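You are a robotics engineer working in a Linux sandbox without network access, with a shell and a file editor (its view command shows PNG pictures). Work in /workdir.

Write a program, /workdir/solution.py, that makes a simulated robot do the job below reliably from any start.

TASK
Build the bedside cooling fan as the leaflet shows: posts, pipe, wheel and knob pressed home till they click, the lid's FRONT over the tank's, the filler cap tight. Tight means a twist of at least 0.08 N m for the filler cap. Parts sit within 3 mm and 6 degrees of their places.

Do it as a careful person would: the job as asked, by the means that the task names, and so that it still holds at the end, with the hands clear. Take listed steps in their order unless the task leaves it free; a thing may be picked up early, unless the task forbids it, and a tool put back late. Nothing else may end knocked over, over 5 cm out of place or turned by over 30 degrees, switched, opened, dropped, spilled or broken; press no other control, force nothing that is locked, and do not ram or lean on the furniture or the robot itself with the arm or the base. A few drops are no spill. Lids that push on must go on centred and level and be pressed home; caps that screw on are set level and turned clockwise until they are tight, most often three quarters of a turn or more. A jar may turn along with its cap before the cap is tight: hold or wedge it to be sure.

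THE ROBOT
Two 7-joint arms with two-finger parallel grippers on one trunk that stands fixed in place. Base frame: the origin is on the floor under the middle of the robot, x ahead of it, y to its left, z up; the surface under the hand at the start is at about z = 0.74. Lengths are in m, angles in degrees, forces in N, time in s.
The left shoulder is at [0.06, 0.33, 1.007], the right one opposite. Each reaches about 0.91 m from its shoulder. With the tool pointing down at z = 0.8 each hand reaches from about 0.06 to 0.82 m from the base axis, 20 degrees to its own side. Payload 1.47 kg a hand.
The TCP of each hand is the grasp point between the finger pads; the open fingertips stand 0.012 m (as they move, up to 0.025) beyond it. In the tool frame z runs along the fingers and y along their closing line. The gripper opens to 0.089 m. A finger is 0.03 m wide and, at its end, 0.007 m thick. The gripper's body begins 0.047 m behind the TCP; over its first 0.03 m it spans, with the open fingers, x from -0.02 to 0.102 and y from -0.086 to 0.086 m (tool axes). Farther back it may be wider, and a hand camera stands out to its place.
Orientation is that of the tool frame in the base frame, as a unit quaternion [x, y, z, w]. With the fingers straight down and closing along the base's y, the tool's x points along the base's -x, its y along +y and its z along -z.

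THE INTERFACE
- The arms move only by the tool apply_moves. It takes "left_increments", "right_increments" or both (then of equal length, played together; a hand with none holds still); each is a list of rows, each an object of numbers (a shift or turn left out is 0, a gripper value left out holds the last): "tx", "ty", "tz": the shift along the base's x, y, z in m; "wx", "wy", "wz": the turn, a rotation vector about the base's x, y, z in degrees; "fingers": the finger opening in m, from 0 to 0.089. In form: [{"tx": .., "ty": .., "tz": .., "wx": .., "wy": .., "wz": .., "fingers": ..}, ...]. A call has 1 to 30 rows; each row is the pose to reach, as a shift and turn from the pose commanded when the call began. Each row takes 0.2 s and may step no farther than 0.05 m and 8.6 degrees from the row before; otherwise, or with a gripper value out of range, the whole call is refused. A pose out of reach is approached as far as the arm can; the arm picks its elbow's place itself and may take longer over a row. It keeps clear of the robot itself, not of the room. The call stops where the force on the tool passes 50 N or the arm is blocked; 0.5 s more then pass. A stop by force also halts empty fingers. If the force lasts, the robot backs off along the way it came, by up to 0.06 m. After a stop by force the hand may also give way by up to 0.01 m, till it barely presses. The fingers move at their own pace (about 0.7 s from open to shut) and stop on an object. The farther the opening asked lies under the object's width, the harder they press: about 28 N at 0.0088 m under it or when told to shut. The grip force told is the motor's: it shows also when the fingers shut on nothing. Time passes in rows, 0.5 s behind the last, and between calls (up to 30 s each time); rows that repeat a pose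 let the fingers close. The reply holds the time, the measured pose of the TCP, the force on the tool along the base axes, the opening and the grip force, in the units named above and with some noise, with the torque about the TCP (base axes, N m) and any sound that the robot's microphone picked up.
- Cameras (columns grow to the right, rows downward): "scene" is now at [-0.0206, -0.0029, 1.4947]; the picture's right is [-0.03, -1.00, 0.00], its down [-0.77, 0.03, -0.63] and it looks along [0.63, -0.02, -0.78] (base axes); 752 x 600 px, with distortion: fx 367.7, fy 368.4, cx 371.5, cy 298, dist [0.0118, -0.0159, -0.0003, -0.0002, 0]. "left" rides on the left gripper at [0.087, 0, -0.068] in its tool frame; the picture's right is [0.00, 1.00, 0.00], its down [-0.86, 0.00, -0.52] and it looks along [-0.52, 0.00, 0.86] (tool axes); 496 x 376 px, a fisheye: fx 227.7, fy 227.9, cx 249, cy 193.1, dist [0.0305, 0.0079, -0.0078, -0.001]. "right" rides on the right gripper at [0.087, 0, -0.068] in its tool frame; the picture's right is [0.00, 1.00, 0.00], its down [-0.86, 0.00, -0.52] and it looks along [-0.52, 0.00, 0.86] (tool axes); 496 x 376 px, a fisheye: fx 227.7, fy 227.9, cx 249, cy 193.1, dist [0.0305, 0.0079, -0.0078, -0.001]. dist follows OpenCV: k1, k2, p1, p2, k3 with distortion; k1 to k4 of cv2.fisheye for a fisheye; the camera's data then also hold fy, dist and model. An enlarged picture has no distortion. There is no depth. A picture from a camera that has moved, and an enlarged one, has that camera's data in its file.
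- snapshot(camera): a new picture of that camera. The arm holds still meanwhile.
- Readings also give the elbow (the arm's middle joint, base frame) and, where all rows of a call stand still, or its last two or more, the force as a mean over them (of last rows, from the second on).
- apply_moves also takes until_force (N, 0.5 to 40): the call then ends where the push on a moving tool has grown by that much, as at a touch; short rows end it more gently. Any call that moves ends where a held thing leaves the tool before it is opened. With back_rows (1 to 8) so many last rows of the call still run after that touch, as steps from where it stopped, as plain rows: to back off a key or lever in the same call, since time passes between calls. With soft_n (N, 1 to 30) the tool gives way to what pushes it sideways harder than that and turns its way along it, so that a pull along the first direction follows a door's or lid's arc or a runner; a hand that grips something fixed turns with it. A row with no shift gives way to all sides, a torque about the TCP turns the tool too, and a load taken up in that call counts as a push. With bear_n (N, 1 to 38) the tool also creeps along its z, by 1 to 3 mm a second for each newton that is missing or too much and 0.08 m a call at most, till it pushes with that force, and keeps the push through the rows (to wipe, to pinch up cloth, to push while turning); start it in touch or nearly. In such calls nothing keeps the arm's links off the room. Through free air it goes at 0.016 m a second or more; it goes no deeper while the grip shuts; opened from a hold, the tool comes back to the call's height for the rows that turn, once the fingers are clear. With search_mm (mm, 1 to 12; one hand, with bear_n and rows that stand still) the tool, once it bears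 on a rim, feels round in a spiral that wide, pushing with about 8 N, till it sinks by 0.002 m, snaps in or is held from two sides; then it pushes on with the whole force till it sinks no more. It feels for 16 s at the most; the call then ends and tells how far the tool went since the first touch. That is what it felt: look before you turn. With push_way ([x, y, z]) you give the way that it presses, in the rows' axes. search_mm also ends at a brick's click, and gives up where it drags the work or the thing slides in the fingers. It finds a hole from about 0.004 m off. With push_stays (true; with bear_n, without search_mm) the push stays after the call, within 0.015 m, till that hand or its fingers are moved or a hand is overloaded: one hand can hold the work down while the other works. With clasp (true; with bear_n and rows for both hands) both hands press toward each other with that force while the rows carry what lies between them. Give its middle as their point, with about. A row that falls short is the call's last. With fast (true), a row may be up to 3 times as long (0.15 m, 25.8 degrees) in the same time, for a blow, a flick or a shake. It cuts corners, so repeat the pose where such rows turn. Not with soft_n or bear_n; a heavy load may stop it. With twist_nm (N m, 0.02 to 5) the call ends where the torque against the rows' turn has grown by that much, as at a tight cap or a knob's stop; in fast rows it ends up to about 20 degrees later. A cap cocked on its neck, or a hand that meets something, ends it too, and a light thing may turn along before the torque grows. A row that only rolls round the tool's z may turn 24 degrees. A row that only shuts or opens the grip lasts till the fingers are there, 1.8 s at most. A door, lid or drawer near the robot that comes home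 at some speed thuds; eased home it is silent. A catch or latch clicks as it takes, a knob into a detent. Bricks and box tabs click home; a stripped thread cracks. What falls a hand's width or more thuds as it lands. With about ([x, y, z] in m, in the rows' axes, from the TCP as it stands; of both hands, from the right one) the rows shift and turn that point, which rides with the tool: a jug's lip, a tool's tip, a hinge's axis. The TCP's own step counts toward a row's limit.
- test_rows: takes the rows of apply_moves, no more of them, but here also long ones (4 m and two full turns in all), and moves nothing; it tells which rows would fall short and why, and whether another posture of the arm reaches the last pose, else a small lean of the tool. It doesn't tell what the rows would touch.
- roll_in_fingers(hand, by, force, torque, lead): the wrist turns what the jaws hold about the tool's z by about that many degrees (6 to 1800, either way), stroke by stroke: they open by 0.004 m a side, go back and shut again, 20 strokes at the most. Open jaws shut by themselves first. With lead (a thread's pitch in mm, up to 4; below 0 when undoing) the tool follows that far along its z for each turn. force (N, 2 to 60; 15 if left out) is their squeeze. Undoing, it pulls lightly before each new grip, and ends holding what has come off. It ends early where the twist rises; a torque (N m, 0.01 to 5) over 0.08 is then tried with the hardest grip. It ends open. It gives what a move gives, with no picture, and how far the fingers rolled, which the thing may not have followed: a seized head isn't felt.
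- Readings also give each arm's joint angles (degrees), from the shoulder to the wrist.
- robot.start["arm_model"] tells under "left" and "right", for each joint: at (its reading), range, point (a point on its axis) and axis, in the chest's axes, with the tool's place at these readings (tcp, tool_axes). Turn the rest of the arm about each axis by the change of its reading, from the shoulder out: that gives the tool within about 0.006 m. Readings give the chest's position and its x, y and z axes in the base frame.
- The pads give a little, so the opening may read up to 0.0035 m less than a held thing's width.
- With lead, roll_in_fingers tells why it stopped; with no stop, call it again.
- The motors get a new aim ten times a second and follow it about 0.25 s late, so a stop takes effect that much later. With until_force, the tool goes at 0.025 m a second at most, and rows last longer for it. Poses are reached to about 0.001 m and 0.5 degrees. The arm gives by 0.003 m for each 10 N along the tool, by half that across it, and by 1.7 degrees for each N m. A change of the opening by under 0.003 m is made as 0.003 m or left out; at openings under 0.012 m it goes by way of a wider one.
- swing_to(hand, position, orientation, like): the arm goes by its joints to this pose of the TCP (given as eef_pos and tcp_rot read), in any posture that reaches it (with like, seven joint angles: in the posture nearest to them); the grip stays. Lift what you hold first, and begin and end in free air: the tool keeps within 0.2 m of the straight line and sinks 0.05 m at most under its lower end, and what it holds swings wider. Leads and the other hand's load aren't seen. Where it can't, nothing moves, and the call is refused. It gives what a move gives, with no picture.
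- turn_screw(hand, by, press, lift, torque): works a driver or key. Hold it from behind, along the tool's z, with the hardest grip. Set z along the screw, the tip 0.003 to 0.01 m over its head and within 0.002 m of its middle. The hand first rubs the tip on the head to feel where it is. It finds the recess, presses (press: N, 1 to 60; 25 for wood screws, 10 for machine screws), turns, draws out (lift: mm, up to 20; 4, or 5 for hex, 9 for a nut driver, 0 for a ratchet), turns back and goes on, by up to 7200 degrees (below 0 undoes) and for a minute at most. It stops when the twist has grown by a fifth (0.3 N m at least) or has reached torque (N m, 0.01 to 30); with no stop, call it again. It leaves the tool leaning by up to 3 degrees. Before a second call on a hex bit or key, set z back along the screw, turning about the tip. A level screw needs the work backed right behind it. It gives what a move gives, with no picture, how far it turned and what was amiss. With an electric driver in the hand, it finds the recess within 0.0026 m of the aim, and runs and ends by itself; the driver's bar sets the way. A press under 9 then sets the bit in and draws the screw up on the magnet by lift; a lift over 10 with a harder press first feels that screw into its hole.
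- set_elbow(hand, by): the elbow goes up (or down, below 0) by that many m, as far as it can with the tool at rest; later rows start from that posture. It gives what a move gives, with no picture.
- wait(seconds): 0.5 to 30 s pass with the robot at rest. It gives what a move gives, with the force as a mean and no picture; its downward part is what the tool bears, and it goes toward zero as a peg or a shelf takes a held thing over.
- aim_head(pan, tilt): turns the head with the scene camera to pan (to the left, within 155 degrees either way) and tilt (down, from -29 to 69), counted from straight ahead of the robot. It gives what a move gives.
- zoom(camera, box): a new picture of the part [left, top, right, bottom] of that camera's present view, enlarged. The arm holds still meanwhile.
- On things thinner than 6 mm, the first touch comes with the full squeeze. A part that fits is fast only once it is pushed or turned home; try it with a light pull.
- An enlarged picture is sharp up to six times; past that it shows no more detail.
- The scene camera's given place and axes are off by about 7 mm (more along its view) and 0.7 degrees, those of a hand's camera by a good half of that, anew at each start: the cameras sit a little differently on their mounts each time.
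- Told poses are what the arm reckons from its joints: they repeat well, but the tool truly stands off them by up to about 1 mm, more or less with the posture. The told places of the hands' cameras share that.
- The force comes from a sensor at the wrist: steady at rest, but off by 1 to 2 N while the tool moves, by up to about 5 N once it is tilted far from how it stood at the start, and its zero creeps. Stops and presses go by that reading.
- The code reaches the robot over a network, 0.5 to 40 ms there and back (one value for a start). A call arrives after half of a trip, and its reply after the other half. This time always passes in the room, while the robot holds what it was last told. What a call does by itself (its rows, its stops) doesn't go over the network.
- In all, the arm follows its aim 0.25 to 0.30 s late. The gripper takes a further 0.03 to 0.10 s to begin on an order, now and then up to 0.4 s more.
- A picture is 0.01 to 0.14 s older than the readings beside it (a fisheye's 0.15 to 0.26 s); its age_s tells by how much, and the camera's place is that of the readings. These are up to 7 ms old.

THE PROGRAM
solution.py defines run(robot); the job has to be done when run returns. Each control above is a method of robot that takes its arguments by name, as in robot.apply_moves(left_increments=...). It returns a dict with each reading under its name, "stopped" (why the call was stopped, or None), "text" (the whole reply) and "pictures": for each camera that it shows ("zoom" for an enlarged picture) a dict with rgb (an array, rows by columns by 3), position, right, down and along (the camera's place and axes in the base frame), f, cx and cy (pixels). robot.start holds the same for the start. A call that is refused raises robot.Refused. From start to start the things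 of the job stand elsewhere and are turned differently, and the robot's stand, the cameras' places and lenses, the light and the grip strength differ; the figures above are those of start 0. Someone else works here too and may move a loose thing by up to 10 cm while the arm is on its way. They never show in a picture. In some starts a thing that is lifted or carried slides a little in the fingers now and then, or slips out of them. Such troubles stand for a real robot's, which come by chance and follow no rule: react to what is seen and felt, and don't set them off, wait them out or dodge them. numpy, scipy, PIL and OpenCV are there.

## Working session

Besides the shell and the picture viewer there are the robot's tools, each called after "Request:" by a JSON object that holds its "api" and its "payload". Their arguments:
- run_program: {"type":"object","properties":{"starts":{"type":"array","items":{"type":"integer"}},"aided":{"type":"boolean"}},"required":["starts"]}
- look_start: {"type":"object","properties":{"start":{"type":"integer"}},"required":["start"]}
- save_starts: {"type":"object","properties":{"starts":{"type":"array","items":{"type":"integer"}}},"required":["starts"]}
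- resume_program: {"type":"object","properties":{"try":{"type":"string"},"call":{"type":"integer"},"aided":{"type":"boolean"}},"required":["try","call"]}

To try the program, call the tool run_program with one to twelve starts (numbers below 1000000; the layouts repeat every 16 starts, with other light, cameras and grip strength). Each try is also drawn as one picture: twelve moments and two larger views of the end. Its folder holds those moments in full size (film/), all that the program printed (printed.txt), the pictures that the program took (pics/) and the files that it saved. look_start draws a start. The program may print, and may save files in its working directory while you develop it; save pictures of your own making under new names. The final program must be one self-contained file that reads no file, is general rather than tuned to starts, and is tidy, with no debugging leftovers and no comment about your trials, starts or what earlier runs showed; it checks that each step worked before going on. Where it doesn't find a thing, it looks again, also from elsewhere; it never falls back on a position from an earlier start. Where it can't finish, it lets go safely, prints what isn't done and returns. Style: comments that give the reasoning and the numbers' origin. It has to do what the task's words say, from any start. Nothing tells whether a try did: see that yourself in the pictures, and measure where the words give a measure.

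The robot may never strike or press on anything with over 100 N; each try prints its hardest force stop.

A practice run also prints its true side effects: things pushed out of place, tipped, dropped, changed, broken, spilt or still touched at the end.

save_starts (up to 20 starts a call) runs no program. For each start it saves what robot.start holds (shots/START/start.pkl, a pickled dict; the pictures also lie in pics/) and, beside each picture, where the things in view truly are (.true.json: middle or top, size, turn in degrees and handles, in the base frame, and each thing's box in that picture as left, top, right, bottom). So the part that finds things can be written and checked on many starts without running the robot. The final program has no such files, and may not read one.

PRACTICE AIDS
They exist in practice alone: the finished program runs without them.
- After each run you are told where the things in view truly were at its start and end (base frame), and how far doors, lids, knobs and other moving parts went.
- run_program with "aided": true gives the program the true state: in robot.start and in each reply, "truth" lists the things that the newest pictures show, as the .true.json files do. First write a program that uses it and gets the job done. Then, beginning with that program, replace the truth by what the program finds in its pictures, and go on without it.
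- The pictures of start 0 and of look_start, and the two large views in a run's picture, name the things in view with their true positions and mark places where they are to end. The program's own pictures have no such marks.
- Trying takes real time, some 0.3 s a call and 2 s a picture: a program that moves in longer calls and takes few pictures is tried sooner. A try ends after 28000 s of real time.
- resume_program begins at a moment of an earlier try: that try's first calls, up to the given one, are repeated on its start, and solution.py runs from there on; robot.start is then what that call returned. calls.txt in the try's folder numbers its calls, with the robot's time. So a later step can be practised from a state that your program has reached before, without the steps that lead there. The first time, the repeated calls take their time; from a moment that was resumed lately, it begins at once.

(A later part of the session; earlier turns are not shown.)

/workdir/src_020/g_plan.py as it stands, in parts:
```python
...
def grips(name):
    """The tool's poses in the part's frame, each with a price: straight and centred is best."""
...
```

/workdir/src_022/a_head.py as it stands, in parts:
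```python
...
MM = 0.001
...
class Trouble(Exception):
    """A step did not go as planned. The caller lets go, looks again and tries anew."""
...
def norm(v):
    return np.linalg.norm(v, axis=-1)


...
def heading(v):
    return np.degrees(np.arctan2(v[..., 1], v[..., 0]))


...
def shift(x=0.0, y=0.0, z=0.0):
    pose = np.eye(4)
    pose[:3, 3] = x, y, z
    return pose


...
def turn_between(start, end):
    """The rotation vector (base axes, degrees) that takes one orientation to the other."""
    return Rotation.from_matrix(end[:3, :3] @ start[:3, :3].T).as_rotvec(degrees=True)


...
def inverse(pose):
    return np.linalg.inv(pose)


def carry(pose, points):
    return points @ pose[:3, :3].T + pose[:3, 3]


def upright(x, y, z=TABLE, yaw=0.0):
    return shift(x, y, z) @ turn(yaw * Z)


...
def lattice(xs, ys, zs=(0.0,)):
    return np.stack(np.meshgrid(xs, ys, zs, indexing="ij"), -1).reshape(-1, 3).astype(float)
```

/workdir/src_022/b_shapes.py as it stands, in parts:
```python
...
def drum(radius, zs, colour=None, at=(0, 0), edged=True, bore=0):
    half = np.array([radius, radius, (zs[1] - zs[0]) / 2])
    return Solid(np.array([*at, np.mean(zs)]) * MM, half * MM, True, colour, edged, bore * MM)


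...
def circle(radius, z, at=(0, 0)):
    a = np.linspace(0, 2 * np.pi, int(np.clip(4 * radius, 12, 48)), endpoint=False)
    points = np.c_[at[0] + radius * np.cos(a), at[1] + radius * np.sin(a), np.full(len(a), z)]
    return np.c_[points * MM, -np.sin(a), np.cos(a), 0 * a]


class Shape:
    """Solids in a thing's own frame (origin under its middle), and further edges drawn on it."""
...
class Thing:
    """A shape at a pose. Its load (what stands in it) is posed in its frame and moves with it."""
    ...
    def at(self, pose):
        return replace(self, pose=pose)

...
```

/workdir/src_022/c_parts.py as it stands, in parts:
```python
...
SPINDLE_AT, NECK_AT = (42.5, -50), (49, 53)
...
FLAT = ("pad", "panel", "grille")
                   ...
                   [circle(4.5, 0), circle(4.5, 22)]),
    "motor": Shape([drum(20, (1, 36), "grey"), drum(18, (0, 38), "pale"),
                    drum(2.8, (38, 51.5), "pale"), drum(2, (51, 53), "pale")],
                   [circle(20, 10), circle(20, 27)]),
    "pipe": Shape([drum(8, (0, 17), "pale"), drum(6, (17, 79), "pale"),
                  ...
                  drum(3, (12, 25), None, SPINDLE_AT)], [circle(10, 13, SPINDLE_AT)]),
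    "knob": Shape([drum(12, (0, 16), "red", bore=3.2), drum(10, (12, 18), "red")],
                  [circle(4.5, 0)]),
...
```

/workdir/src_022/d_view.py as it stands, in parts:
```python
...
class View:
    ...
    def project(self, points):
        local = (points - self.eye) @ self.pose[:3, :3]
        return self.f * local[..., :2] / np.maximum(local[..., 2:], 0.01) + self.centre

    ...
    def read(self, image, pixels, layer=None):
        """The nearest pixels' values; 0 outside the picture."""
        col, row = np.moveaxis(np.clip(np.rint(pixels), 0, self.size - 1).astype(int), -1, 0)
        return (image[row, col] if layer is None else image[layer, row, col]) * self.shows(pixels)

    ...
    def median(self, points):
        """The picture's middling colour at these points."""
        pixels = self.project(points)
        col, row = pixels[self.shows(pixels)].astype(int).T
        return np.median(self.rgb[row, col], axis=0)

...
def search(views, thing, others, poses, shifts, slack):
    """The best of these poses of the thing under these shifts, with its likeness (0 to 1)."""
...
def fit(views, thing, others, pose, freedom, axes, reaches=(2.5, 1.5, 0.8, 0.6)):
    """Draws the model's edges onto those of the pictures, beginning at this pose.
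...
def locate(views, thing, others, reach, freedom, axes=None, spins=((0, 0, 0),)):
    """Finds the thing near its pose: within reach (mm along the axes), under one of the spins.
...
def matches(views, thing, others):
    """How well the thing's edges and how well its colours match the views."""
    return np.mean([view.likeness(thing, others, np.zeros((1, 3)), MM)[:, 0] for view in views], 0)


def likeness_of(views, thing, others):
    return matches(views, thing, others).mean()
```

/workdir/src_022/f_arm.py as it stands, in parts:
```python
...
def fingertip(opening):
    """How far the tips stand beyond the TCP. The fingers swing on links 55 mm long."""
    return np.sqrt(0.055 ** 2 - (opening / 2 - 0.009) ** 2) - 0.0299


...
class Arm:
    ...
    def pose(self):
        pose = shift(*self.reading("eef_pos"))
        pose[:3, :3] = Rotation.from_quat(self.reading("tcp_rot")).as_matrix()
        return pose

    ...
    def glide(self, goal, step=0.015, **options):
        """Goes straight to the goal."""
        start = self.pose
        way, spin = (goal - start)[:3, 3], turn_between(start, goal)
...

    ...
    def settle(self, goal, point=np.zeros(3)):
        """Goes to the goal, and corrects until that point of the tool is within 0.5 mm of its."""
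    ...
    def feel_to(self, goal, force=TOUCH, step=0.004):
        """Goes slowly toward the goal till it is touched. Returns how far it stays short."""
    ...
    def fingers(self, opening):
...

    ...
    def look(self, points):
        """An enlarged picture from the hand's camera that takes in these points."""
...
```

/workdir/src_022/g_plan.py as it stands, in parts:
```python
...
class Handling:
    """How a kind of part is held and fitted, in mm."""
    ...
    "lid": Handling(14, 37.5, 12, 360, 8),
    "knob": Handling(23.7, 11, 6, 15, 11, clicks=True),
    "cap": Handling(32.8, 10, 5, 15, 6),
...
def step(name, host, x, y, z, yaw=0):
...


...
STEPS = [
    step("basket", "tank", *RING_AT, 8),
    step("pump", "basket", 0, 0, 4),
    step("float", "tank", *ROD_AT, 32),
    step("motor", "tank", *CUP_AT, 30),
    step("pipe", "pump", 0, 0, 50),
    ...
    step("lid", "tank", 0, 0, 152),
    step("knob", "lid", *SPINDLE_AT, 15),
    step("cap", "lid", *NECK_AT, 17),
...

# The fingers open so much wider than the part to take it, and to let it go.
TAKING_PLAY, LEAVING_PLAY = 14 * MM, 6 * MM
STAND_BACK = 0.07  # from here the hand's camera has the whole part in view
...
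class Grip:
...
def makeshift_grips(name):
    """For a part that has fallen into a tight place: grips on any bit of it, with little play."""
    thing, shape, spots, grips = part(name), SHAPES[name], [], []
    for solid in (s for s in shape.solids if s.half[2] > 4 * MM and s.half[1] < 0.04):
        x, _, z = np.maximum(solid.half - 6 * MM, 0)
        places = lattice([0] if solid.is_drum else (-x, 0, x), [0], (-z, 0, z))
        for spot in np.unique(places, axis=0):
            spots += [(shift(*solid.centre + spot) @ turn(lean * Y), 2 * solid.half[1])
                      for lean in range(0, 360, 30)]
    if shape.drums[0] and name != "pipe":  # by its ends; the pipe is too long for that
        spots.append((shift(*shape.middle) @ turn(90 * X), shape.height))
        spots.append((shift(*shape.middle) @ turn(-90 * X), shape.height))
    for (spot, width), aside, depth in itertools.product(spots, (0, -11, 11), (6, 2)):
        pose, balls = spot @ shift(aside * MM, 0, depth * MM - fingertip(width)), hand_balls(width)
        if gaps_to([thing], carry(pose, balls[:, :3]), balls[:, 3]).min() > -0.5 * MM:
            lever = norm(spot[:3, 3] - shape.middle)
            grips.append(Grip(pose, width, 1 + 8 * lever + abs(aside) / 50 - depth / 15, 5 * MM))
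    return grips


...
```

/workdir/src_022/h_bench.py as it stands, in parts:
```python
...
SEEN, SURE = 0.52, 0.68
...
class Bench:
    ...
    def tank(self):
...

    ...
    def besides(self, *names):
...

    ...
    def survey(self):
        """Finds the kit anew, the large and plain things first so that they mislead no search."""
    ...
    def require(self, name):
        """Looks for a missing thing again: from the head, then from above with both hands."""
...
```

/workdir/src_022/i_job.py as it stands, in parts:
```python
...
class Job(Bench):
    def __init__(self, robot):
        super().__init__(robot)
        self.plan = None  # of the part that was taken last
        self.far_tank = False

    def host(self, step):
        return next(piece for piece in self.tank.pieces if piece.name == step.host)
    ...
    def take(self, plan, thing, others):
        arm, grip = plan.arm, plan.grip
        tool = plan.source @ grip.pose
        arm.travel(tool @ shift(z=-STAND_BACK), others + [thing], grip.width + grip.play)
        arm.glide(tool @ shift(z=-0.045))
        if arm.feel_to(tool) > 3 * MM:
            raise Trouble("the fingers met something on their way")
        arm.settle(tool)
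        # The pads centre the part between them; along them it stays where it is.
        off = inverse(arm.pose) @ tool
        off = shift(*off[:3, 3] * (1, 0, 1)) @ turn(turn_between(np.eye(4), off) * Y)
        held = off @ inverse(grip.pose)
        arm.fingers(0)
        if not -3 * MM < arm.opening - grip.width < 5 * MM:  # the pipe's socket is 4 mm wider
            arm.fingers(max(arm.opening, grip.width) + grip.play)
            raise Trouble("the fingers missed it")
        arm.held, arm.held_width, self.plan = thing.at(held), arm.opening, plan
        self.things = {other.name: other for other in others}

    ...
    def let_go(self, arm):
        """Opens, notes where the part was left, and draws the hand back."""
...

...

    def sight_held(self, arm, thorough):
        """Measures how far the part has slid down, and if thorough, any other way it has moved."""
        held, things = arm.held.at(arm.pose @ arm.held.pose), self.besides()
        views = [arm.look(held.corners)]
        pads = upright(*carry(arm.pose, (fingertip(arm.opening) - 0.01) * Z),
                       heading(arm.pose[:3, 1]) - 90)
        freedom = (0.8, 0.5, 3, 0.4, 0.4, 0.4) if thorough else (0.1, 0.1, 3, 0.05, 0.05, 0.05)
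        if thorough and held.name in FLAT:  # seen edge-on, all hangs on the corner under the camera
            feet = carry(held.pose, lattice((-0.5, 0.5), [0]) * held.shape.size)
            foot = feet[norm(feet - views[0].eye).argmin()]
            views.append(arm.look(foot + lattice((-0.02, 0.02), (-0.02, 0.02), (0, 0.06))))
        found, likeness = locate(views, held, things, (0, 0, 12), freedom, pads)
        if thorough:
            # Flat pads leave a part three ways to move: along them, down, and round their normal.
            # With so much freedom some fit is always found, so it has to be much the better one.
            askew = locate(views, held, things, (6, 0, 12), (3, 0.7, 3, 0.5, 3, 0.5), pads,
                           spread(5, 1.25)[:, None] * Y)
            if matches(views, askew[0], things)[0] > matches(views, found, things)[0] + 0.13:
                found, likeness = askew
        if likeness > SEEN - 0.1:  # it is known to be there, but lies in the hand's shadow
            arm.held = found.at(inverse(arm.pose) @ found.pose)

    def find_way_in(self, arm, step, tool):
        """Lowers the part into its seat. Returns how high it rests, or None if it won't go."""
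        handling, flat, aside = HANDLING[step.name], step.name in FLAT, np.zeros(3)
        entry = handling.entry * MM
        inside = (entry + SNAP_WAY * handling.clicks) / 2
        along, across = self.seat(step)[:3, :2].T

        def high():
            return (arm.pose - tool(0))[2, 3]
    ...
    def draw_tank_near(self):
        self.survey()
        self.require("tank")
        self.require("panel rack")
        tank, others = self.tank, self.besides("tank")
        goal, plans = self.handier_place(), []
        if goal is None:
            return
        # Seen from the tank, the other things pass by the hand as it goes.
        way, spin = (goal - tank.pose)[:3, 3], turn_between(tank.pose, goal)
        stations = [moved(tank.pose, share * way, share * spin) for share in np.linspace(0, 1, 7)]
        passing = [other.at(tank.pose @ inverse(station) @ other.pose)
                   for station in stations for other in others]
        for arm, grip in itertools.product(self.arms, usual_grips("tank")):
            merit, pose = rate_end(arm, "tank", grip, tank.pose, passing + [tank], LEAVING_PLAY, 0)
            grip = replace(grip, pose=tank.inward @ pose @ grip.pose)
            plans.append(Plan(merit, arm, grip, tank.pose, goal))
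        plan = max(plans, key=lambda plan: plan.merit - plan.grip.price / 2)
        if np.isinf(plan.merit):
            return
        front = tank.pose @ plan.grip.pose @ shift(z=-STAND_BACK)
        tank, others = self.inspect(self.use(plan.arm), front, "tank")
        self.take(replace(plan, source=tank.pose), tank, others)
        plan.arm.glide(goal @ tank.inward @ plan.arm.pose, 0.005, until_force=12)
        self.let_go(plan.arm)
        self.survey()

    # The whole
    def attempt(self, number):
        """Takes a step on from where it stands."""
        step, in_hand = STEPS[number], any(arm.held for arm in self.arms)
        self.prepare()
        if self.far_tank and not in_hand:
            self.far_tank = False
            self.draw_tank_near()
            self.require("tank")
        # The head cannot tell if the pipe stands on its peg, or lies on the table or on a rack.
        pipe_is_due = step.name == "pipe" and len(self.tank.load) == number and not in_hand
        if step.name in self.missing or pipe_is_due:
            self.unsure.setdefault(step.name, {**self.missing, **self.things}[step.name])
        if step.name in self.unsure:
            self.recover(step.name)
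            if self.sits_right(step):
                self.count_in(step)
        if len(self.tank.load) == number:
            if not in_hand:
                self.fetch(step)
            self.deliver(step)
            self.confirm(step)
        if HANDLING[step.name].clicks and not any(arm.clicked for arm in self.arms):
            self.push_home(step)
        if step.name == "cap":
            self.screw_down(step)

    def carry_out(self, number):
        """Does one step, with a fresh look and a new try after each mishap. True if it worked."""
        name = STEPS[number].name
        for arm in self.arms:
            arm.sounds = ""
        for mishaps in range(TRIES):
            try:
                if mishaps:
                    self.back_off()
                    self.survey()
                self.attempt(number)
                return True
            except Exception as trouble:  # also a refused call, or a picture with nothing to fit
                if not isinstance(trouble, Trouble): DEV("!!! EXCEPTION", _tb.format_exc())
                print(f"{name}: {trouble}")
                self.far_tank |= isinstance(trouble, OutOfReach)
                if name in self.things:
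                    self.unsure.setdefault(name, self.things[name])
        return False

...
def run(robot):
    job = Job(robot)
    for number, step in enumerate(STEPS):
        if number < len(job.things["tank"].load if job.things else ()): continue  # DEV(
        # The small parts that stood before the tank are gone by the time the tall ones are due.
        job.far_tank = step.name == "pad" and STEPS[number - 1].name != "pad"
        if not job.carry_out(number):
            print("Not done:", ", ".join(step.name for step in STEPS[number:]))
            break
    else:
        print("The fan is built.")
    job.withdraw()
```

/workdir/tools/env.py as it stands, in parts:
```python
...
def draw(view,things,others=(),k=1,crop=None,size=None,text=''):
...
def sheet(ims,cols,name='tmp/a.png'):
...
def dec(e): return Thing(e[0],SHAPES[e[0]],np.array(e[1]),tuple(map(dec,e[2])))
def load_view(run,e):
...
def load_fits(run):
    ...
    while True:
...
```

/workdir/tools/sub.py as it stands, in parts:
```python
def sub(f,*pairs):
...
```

```bash
cd /workdir/tools && cat > t26.py <<'E'
from env import *
import os
from multiprocessing import Pool
def one(run):
    out=[]; F=load_fits(run)
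    for i,e in enumerate(F):
        if e['args'] and e['args'][0]==(6,0,12) and e['thing'][0] in FLAT:
            b=F[i-1]; views=[load_view(run,v) for v in e['views']]; held=dec(e['thing']); things=[dec(o) for o in e['others']]
            fr,pads=b['args'][1],b['args'][2]
            old=held.at(b['result']); ask=held.at(e['result'])
            c=[held.at(fit(views,held,things,shift(z=z*MM)@held.pose,fr,pads)) for z in (0,-4,-8,-12)]+[old]
            m=[matches(views,x,things) for x in c]; k=int(np.argmax([x[0] for x in m]))
            ma=matches(views,ask,things)
            dz=lambda t:(t.pose-held.pose)[2,3]/MM
            rot=(turn_between(held.pose,ask.pose)@pads[:3,:3])[1]
            out.append((run[-3:],e['n'],held.name,dz(old),m[-1],dz(c[k]),m[k],dz(ask),rot,ma))
    return out
if __name__=='__main__':
    runs=sorted(os.path.basename(d) for d in glob.glob('/workdir/runs/02[012]_start*'))
    R=[x for o in Pool(2).map(one,runs) for x in o]; print(len(R))
    for r in R:
        if abs(r[3])>2 or abs(r[5])>2 or r[9][0]>r[6][0]+0.06: print('%s #%d %-6s old %5.1f %s new %5.1f %s askew dz %5.1f rot %4.1f %s'%r)
E
export OMP_NUM_THREADS=1; time python3 t26.py
```

```text
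169
t80 #200 panel  old  -7.0 [0.77 0.76] new   0.5 [0.83 0.79] askew dz   0.4 rot -0.1 [0.83 0.79]
t80 #208 panel  old   0.4 [0.62 0.77] new   0.4 [0.63 0.77] askew dz   1.2 rot -1.1 [0.75 0.73]
t83 #150 pad    old -10.9 [0.77 0.9 ] new -10.9 [0.77 0.9 ] askew dz -11.3 rot  0.0 [0.78 0.91]
t83 #158 pad    old  -1.3 [0.76 0.88] new  -2.4 [0.76 0.9 ] askew dz  -1.3 rot -0.3 [0.76 0.88]
t84 #126 pad    old  -4.6 [0.69 0.92] new  -4.6 [0.69 0.92] askew dz  -4.7 rot  0.4 [0.7  0.92]
t84 #142 pad    old  -6.4 [0.7  0.93] new  -6.4 [0.7  0.93] askew dz  -6.5 rot  0.7 [0.72 0.92]
t85 #255 panel  old  -8.2 [0.71 0.68] new  -0.3 [0.76 0.69] askew dz  -3.2 rot  4.5 [0.75 0.67]
t85 #271 grille old   3.4 [0.7  0.72] new  -0.5 [0.7  0.62] askew dz   3.0 rot  0.9 [0.69 0.59]
100 #101 pad    old  -6.5 [0.69 0.93] new  -6.5 [0.7  0.93] askew dz  -6.7 rot  0.9 [0.72 0.92]
100 #161 grille old   2.7 [0.69 0.77] new   2.7 [0.69 0.77] askew dz   2.6 rot  0.0 [0.7  0.78]
t90 #87 pad    old  -1.5 [0.78 0.88] new  -2.3 [0.78 0.87] askew dz  -1.6 rot -0.0 [0.77 0.88]
t90 #155 panel  old   2.1 [0.7  0.69] new  -0.0 [0.72 0.68] askew dz   3.2 rot -0.1 [0.7  0.71]
t93 #96 pad    old  -5.4 [0.55 0.81] new  -5.4 [0.55 0.81] askew dz  -1.7 rot -0.8 [0.58 0.76]
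t93 #140 panel  old   7.3 [0.76 0.8 ] new   7.3 [0.76 0.8 ] askew dz   2.2 rot  0.8 [0.77 0.74]
t93 #148 panel  old  -7.3 [0.69 0.69] new  -0.6 [0.75 0.71] askew dz   0.3 rot -0.1 [0.82 0.68]
t94 #185 grille old  -7.5 [0.74 0.52] new  -7.5 [0.74 0.52] askew dz  -7.5 rot  0.2 [0.74 0.52]
t97 #85 pad    old  -2.9 [0.75 0.91] new  -2.9 [0.75 0.91] askew dz  -3.0 rot  0.0 [0.75 0.91]
t98 #162 grille old  -6.2 [0.72 0.66] new  -0.0 [0.78 0.63] askew dz  -5.6 rot -0.6 [0.71 0.64]
103 #88 pad    old  -5.0 [0.8  0.86] new  -5.0 [0.8  0.86] askew dz  -5.0 rot -0.0 [0.8  0.86]
103 #156 panel  old  -0.1 [0.62 0.75] new  -0.1 [0.62 0.75] askew dz  -0.3 rot -2.9 [0.74 0.65]
103 #164 grille old   1.4 [0.69 0.69] new   2.0 [0.7  0.69] askew dz   0.7 rot  0.3 [0.7  0.69]
104 #106 pad    old -10.3 [0.72 0.84] new -10.3 [0.72 0.84] askew dz  -9.1 rot -0.3 [0.71 0.81]
104 #158 panel  old  -2.3 [0.8  0.74] new   0.1 [0.8  0.78] askew dz  -2.4 rot -0.0 [0.8  0.75]
105 #139 panel  old   2.0 [0.79 0.85] new   2.0 [0.79 0.85] askew dz   1.2 rot  1.0 [0.8  0.81]
108 #162 grille old  -4.6 [0.62 0.51] new  -0.5 [0.7  0.51] askew dz   1.8 rot -0.0 [0.68 0.48]
110 #150 panel  old  -7.3 [0.65 0.76] new  -0.3 [0.74 0.76] askew dz   5.7 rot  4.9 [0.79 0.7 ]
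115 #186 panel  old  -7.5 [0.62 0.61] new  -0.5 [0.63 0.63] askew dz  -1.8 rot -1.0 [0.69 0.62]
115 #202 grille old   5.5 [0.65 0.79] new  -0.3 [0.69 0.79] askew dz   2.3 rot -0.6 [0.68 0.81]
119 #151 panel  old  -5.5 [0.71 0.73] new   0.0 [0.75 0.75] askew dz  -4.9 rot  1.7 [0.73 0.74]
119 #167 grille old  -5.9 [0.65 0.73] new   0.5 [0.73 0.69] askew dz   0.6 rot  0.2 [0.74 0.69]
t99 #105 pad    old   2.2 [0.71 0.88] new  -0.7 [0.73 0.89] askew dz  -0.9 rot -0.4 [0.74 0.89]
real	0m28.049s
user	0m52.137s
sys	0m0.749s
```

```bash
cd /workdir && python3 - <<'E'
import glob,re
for f in sorted(glob.glob('runs/0[12][0128]_start*/log.txt')):
    prev=None; L=open(f).read().split('\n')
    for i,l in enumerate(L):
        m=re.search(r'locate#(\d+) (\w+) \((\d), 0, 12\) L ([\d.]+) \[([\d. ]+)\] d (.*) at',l)
        if not m: continue
        e=float(m[5].split()[0])
        if m[3]=='6' and m[2] not in('pad','panel','grille') and e>prev+0.10:
            nxt=[re.sub(' +',' ',x[11:70]) for x in L[i:i+150] if 'feel' in x or 'TROUBLE' in x or 'STEP' in x]
            k=next((j for j,x in enumerate(nxt) if 'STEP' in x or 'TROUBLE' in x),len(nxt)-1)
            print(f[5:17],m[1],m[2],prev,e,re.sub(' +',' ',m[6]),'|',nxt[max(k-1,0):k+1])
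        prev=e
E
```

```text
018_start48/ 78 wheel 0.42 0.56 [0.96 0.2 3.85] [-0.06 -4.44 -0.01] | [' feel 0 [0. 0. 0.] high 1.37', ' === STEP 6 pad real 1074']
018_start49/ 80 wheel 0.53 0.75 [ 1.3 0.26 -4.02] [-0.04 1.15 0. ] | [' feel 6 [4. 0. 0.] high 9.69', ' === STEP 6 pad real 1282']
```

```bash
cd /workdir/tools && python3 - <<'E'
from sub import sub, between
s=open('/workdir/src/i_job.py').read()
a=s.index('    def sight_held(self'); b=s.index('    def find_way_in(')
s=s[:a]+'''    def sight_held(self, arm, thorough):
        """Measures how far the part has slid down, and if thorough, how the pads have set it."""
        held, things = arm.held.at(arm.pose @ arm.held.pose), self.besides()
        views = [arm.look(held.corners)]
        pads = upright(*carry(arm.pose, (fingertip(arm.opening) - 0.01) * Z),
                       heading(arm.pose[:3, 1]) - 90)
        freedom = (0.8, 0.5, 3, 0.4, 0.4, 0.4) if thorough else (0.1, 0.1, 3, 0.05, 0.05, 0.05)
        if thorough and held.name in FLAT:  # seen edge-on, all hangs on the corner under the camera
            feet = carry(held.pose, lattice((-0.5, 0.5), [0]) * held.shape.size)
            foot = feet[norm(feet - views[0].eye).argmin()]
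            views.append(arm.look(foot + lattice((-0.02, 0.02), (-0.02, 0.02), (0, 0.06))))
        found = [locate(views, held, things, (0, 0, 12), freedom, pads)[0]]
        if held.name in FLAT:  # a slide hardly moves that corner, so the search alone may err
            starts = [shift(z=-slide * MM) @ held.pose for slide in (0, 4, 8, 12)]
            found += [held.at(fit(views, held, things, pose, freedom, pads)) for pose in starts]
        found = max(found, key=lambda each: matches(views, each, things)[0])
        # It is known to be there, but lies in the hand's shadow.
        if likeness_of(views, found, things) > SEEN - 0.1:
            arm.held = found.at(inverse(arm.pose) @ found.pose)

'''+s[b:]
open('/workdir/src/i_job.py','w').write(s)
sub('i_job.py','''        if arm.feel_to(tool) > 3 * MM:
            raise Trouble("the fingers met something on their way")
        arm.settle(tool)
        # The pads centre''','''        if arm.feel_to(tool) > 3 * MM:  # a neighbour may lean close: once more with little play
            arm.settle(tool @ shift(z=-0.03))
            arm.fingers(grip.width + LEAST_PLAY)
            if arm.feel_to(tool) > 3 * MM:
                raise Trouble("the fingers met something on their way")
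        arm.settle(tool)
        # The pads centre''',
'''        self.far_tank = False

    def host''','''        self.drags_due = 0  # how many more tries at drawing the tank nearer

    def host''',
'''        plan.arm.glide(goal @ tank.inward @ plan.arm.pose, 0.005, until_force=12)
        self.let_go(plan.arm)
        self.survey()
''','''        # It slides with 6 to 10 N. Aiming a little high keeps the hand from bearing down on it.
        end = shift(z=2 * MM) @ goal @ tank.inward @ plan.arm.pose
        stuck = plan.arm.glide(end, 0.005, until_force=18)
        self.let_go(plan.arm)
        if stuck:
            raise Trouble("the tank has stuck on its way")
        self.survey()
        self.require("tank")
''',
'''        if self.far_tank and not in_hand:
            self.far_tank = False
            self.draw_tank_near()
            self.require("tank")
''','''        if self.drags_due and not in_hand:
            self.drags_due -= 1
            self.draw_tank_near()
            self.drags_due = 0
''',
'''                self.far_tank |= isinstance(trouble, OutOfReach)
''','''                self.drags_due += isinstance(trouble, OutOfReach)
''',
'''        job.far_tank = step.name == "pad" and STEPS[number - 1].name != "pad"
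''','''        job.drags_due = 3 * (step.name == "pad" and STEPS[number - 1].name != "pad")
''')
sub('g_plan.py','''# The fingers open so much wider than the part to take it, and to let it go.
TAKING_PLAY, LEAVING_PLAY = 14 * MM, 6 * MM''','''# The fingers open so much wider than the part to take it, to let it go, and in a tight place.
TAKING_PLAY, LEAVING_PLAY, LEAST_PLAY = 14 * MM, 6 * MM, 5 * MM''',
'''            grips.append(Grip(pose, width, 1 + 8 * lever + abs(aside) / 50 - depth / 15, 5 * MM))''',
'''            price = 1 + 8 * lever + abs(aside) / 50 - depth / 15
            grips.append(Grip(pose, width, price, LEAST_PLAY))''')
E
cd ..; grep -n far_tank src/*; ./build.sh
# how many feels were needed per part in natural runs
for r in 021 022; do cat runs/${r}_start*/log.txt | awk '/=== STEP/{n=$6} /feel [0-9]/{for(i=1;i<=NF;i++) if($i=="feel") k=$(i+1); if(k>0) c[n" "k]++} END{for(x in c) printf "%s:%d; ",x,c[x]; print ""}'; done; grep -h "push_home high" runs/02[12]_start*/log.txt | wc -l;  tools/ev.sh 022_start115 3 | tr '|' '\n' | cut -c1-150 | head -30
```

```text
2152 solution.py
knob 1:6; knob 2:6; knob 3:6; knob 4:2; 
knob 1:3; knob 2:3; knob 3:3; motor 1:1; wheel 1:1; wheel 2:1; panel 1:1; wheel 3:1; panel 2:1; panel 3:1; 
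9
c129 === STEP 3 motor real 419
c135 take motor right merit 1.85 lean 10.00 [-3.49 0. 49.77] 
c142 ! it has slipped out of the fingers
c157 #61 studied motor 0.68 0.78 [497.59 -374.73 766.59] 0.00
c160 ! it is not where it should be
c175 #81 studied motor 0.70 0.76 [553.11 -387.01 766.59] 0.00
c178 take motor right merit 1.86 lean 10.00 [-3.49 0. 49.77] 
c204 feel 0 [0. 0. 0.] high 1.46
c204 let_go motor [0.83 0.96 1.46] 
```

```bash
cd /workdir && for d in runs/02[12]_start*; do echo -n "${d##*_start}: "; awk '/=== STEP 18/{c=1} /=== STEP 19/{c=0} c' $d/log.txt | grep "take knob\|feel\|let_go knob\|knob (0, 0, 12)\|push_home high" | sed -e 's/^ *[0-9.]* c[0-9]* *//' -e 's/merit [0-9.]* //' -e 's/locate#[0-9]* knob (0, 0, 12) L [0-9.]* \[[^]]*\] d \(\[[^]]*\]\).*/h\1/' -e 's/feel \([0-9]*\) \[[^]]*\] high/f\1/' -e 's/let_go knob foot in seat/END/' -e 's/take knob \(.\)[a-z]* lean \([-0-9]*\).*/\1\2/' | tr '\n' ' ' | sed -e 's/  */ /g' | cut -c1-190; echo; done
```

```text
100: r0 h[-0.27 0.26 2.08] f0 9.67 h[-0.01 -0.01 -0.27] f1 11.79 f2 10.89 f3 2.09 END [ 1.32 -2.21 -3.41] snap 

90: r0 h[0.02 0.43 3.95] f0 9.24 h[-0. 0.01 -0.31] f1 11.53 f2 11.63 f3 9.23 f4 1.83 END [ 2.3 -3.56 0.14] snap 

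91: r0 h[-0.24 0.45 2.02] f0 1.85 END [ 1.41 -1.35 0.65] snap 

92: r0 h[-0.2 0.39 1.8 ] f0 9.08 h[-0. 0.02 -0.17] f1 10.00 f2 8.60 f3 0.40 END [ 0.83 -1.71 0.41] snap 

93: r0 h[-0.17 0.33 2.15] f0 2.43 END [ 0.44 -1.83 1.03] snap 

94: r0 h[-0. 0.78 1.24] f0 10.49 h[-0. 0. -0.16] f1 11.83 f2 11.53 f3 1.73 END [ 1.02 -2.59 0.43] snap 

95: r0 h[0.02 0.79 2.25] f0 9.74 h[-0. -0.01 0.15] f1 11.59 f2 11.89 f3 9.79 f4 2.19 END [ 2.85 -2.29 0.89] snap 

96: r0 h[0.14 1.17 1.62] f0 9.16 h[ 0. 0.03 -0.14] f1 11.72 f2 11.42 f3 2.02 END [ 1.32 -2.1 0.92] snap 

97: r0 h[-0.16 -0.18 1.63] f0 1.99 END [ 0.99 -0.78 0.69] snap 

98: r0 h[-0.18 -0.08 2.71] f0 2.37 END [ 0.85 -2.37 0.87] snap 

101: r0 h[-0.15 -0.08 1.77] f0 2.15 END [ 1.1 -2.43 0.85] snap 

102: r0 h[0.33 0.52 2.34] f0 2.52 END [ 1.55 -1.21 1.22] snap 

103: r0 r0 h[-0.17 0.66 1.59] f0 9.28 h[-0. 0.01 0.14] f1 11.63 f2 10.53 f3 2.23 END [-0.5 -2.32 0.93] snap 

104: r0 h[-0.28 0.37 1.76] f0 9.93 h[-0. 0.01 -0.14] f1 12.09 f2 11.79 f3 2.49 END [ 0.72 -3.08 0.29] snap 

105: r0 h[-0.19 0.88 1.7 ] f0 2.15 END [ 1.84 -2.19 0.95] snap 

108: r0 h[-0.12 0.26 2.14] f0 2.16 END [ 1.72 -2.09 -1.54] snap 

110: 
115: l15 h[-0.23 0.53 3.97] f0 1.51 END [ 1.43 -0.87 0.21] snap 

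119: r0 h[-0.24 0.37 1.44] f0 9.86 h[-0.01 0. -0.05] f1 12.01 f2 10.31 f3 2.41 END [ 0.09 -1.8 1.02] snap 

99: l15 h[0.08 0.13 1.49] f0 1.96 END [ 1.53 -0.51 -0.11] snap 
```

```bash
cd /workdir/tools && cat > t27.py <<'E'
from env import *
ims=[]
for run in ('022_start104','022_start99'):
    F=load_fits(run)
    lid=[e for e in F if e['thing'][0]=='lid' and e['views'][0]['tool'] is not None]
    for e in (lid[1],[e for e in lid if e['args'][0]==(10,10,0)][0],[e for e in lid if e['args'][0]==(6,6,6)][0]):
        v=load_view(run,e['views'][-1]); t=dec(e['thing']).at(e['result'])
        im=draw(v,[t],k=4); c=(v.project(carry(t.pose,np.array([*SPINDLE_AT,18])*MM))*4).astype(int); c=np.clip(c-130,0,1984-260)
        ims.append(im[c[1]:c[1]+260,c[0]:c[0]+260])
    kn=[e for e in F if e['thing'][0]=='knob' and e['views'][0]['tool'] is not None]
    for e in kn[1:3]:
        v=load_view(run,e['views'][-1]); ims.append(draw(v,[dec(e['thing']).at(e['result'])],crop=1.1,size=260))
sheet(ims,5)
E
python3 t27.py
```

```text
(no output)
```

View /workdir/tmp/a.png

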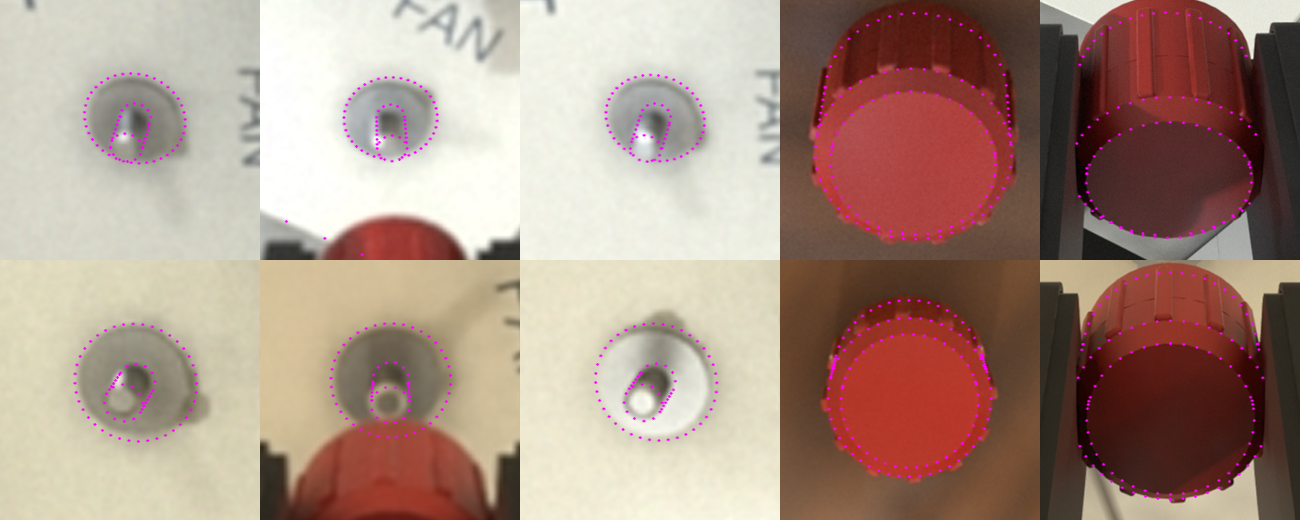

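```bash
cd /workdir/tools && cat > t28.py <<'E'
from env import *
import os,re,collections
runs=sorted(os.path.basename(d) for d in glob.glob('/workdir/runs/02[12]_start*'))
D=collections.defaultdict(list); Eo=collections.defaultdict(list)
for run in runs:
    for l in open(f'/workdir/runs/{run}/log.txt'):
        m=re.search(r'locate#\d+ (\w+) \(0, 0, 12\).* d \[([^]]*)\]',l)
        if m: D[m[1]].append(np.array(m[2].split(),float))
        m=re.search(r'let_go (\w+) foot in seat \[([^]]*)\]',l)
        if m and norm(np.array(m[2].split(),float)[:2])<10: Eo[m[1]].append(np.array(m[2].split(),float))
for n in D: print('%-7s in hand'%n,np.median(D[n],0),'end',np.median(Eo[n],0),'sd',np.std(Eo[n],0))
for name,mk,hs in (('knob',lambda h:Shape([drum(12,(0,h-2),'red',bore=3.2),drum(10,(12,h),'red')]),(18,19,20,21,22)),('cap',lambda h:Shape([drum(16.4,(0,h-2),'navy',bore=12.5),drum(15,(15,h),'navy')]),(16,17,18,19,20))):
  for h in hs:
    S=mk(h); r=[]
    for run in runs[:12]:
        kn=[e for e in load_fits(run) if e['thing'][0]==name and e['args'] and e['args'][0] in((4,4,0),)][:1]
        for e in kn:
            vs=[load_view(run,v) for v in e['views']]; t=Thing(name,S,e['result']); o=[dec(x) for x in e['others']]
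            f,_=locate(vs,t,o,(4,4,0),(2,2,.3,.1,.1,2)); r.append([matches(vs,f,o)[0],*(f.pose-t.pose)[:3,3]/MM])
    print(name,h,np.mean(r,0))
E
OMP_NUM_THREADS=1 python3 t28.py
```

```text
basket  in hand [0.26 0.31 0.15] end [0.04 0.14 0.29] sd [0.33 0.29 0.33]
pump    in hand [ 0.38  0.41 -0.18] end [ 0.15 -0.04 -0.35] sd [0.24 0.3  0.21]
float   in hand [ 0.33  0.51 -0.06] end [-0.17  0.02  3.13] sd [0.32 0.38 0.57]
motor   in hand [-0.08  0.39  1.55] end [ 0.1  -0.47  1.62] sd [0.4  0.67 0.41]
pipe    in hand [-0.03  0.11 -0.45] end [-0.36 -0.04 -1.71] sd [0.62 0.49 1.91]
wheel   in hand [ 0.2   0.53 -0.36] end [-1.08 -0.09 -7.68] sd [1.36 0.64 4.44]
pad     in hand [ 0.34  0.06 -0.24] end [ 0.15 -0.05 -0.28] sd [0.32 0.35 1.75]
post    in hand [ 0.   -0.13 -0.2 ] end [ 0.22  0.7  -0.17] sd [0.67 0.62 1.02]
panel   in hand [-0.01 -0.02 -0.3 ] end [-0.06  0.04 12.11] sd [0.45 0.38 0.42]
grille  in hand [ 0.13 -0.08 -0.31] end [-0.05 -0.06  4.07] sd [0.46 0.31 0.44]
lid     in hand [ 0.11  0.27 -0.35] end [-0.05  0.06 -0.3 ] sd [0.37 0.29 0.87]
knob    in hand [-0.01  0.26  1.62] end [ 1.32 -2.1   0.69] sd [0.73 0.75 1.07]
cap     in hand [ 0.15  0.32 -0.27] end [-0.06  0.45 -0.17] sd [0.4  0.36 0.69]
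knob 18 [ 0.74  0.01 -0.    0.04]
knob 19 [ 0.75  0.49 -0.06  0.04]
knob 20 [ 0.77  0.99 -0.14 -0.  ]
knob 21 [ 0.77  1.48 -0.21 -0.04]
knob 22 [ 0.77  1.89 -0.26 -0.05]
cap 16 [ 0.74 -0.82 -0.05  0.04]
cap 17 [ 0.75 -0.41 -0.03  0.04]
cap 18 [0.76 0.01 0.   0.02]
cap 19 [ 0.76  0.36  0.01 -0.  ]
cap 20 [ 0.76  0.81  0.04 -0.02]
```

```bash
cd /workdir/tools && cat > t28.py <<'E'
from env import *
import os
runs=sorted(os.path.basename(d) for d in glob.glob('/workdir/runs/02[12]_start*'))
def motor(h,a,b): return Shape([drum(20, (1, h-2), "grey"), drum(18, (0, h), "pale"),drum(2.8, (h, 51.5), "pale"), drum(2, (51, 53), "pale")],[circle(20, a), circle(20, b)])
C=[('motor',p,motor(*p)) for p in ((38,10,27),(39,10,28),(40,10,27),(40,10,30),(40,12,28),(40,11,29))]+[('knob',h,Shape([drum(12,(0,h-2),'red',bore=3.2),drum(10,(12,h),'red')])) for h in (18,20,21)]
ims=[]
for name,p,S in C:
    r=[];q=[]
    for run in runs[:12]:
        F=[e for e in load_fits(run) if e['thing'][0]==name and e['args']]
        for key,out in(((4,4,0),r),((0,0,12),q)):
            e=[e for e in F if e['args'][0]==key][0]
            vs=[load_view(run,v) for v in e['views']]; t=Thing(name,S,e['result'] if out is r else np.array(e['thing'][1])); o=[dec(x) for x in e['others']]
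            f,_=locate(vs,t,o,*e['args']); out.append([matches(vs,f,o)[0],*(f.pose-t.pose)[:3,3]/MM])
            if run==runs[3] and p in((38,10,27),(40,12,28)): ims.append(draw(vs[0],[f],crop=1.0,size=300))
    print(name,p,np.median(r,0),np.median(q,0))
sheet(ims,4)
E
OMP_NUM_THREADS=1 python3 t28.py
```

```text
motor (38, 10, 27) [ 0.78  0.   -0.    0.03] [ 0.74  0.17 -0.24  1.59]
motor (39, 10, 28) [ 0.78  0.31 -0.04  0.05] [ 0.77  0.34 -0.34  0.73]
motor (40, 10, 27) [ 0.77  0.64 -0.09 -0.04] [ 0.75  0.21 -0.29 -0.32]
motor (40, 10, 30) [ 0.78  0.63 -0.09 -0.05] [ 0.77  0.22 -0.29 -0.3 ]
motor (40, 12, 28) [ 0.78  0.62 -0.09 -0.05] [ 0.78  0.14 -0.27 -0.36]
motor (40, 11, 29) [ 0.78  0.63 -0.09 -0.05] [ 0.78  0.17 -0.28 -0.34]
knob 18 [ 0.75  0.01 -0.    0.04] [ 0.69  0.33 -0.2   2.05]
knob 20 [ 0.78  1.07 -0.06 -0.01] [ 0.73  0.39 -0.15  0.14]
knob 21 [ 0.79  1.61 -0.08 -0.05] [ 0.78  0.65  0.05 -0.64]
```

```bash
cd /workdir/tools && python3 - <<'E'
from sub import sub
sub('c_parts.py','''drum(20, (1, 36), "grey"), drum(18, (0, 38), "pale"),
                    drum(2.8, (38, 51.5), "pale")''','''drum(20, (1, 38), "grey"), drum(18, (0, 40), "pale"),
                    drum(2.8, (40, 51.5), "pale")''','circle(20, 10), circle(20, 27)','circle(20, 12), circle(20, 28)',
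'drum(12, (0, 16), "red", bore=3.2), drum(10, (12, 18), "red")','drum(12, (0, 18.5), "red", bore=3.2), drum(10, (12, 20.5), "red")')
sub('g_plan.py','"knob": Handling(23.7, 11, 6, 15, 11, clicks=True)','"knob": Handling(23.7, 11, 6, 15, 12, clicks=True)','step("knob", "lid", *SPINDLE_AT, 15)','step("knob", "lid", *SPINDLE_AT, 13)')
E
cd ..; sed -i "s/^def _PICK.*/def _PICK(rng): return list(rng.permutation(['basket','pump','float','motor','pipe','wheel'])[:1])+list(rng.permutation(['knob','cap','lid','post'])[:1])/" dev/inject.py; rm -rf src_023; cp -r src src_023; ./build.sh dev "$(cat dev/inject.py)"
```

```text
2267 solution.py
```

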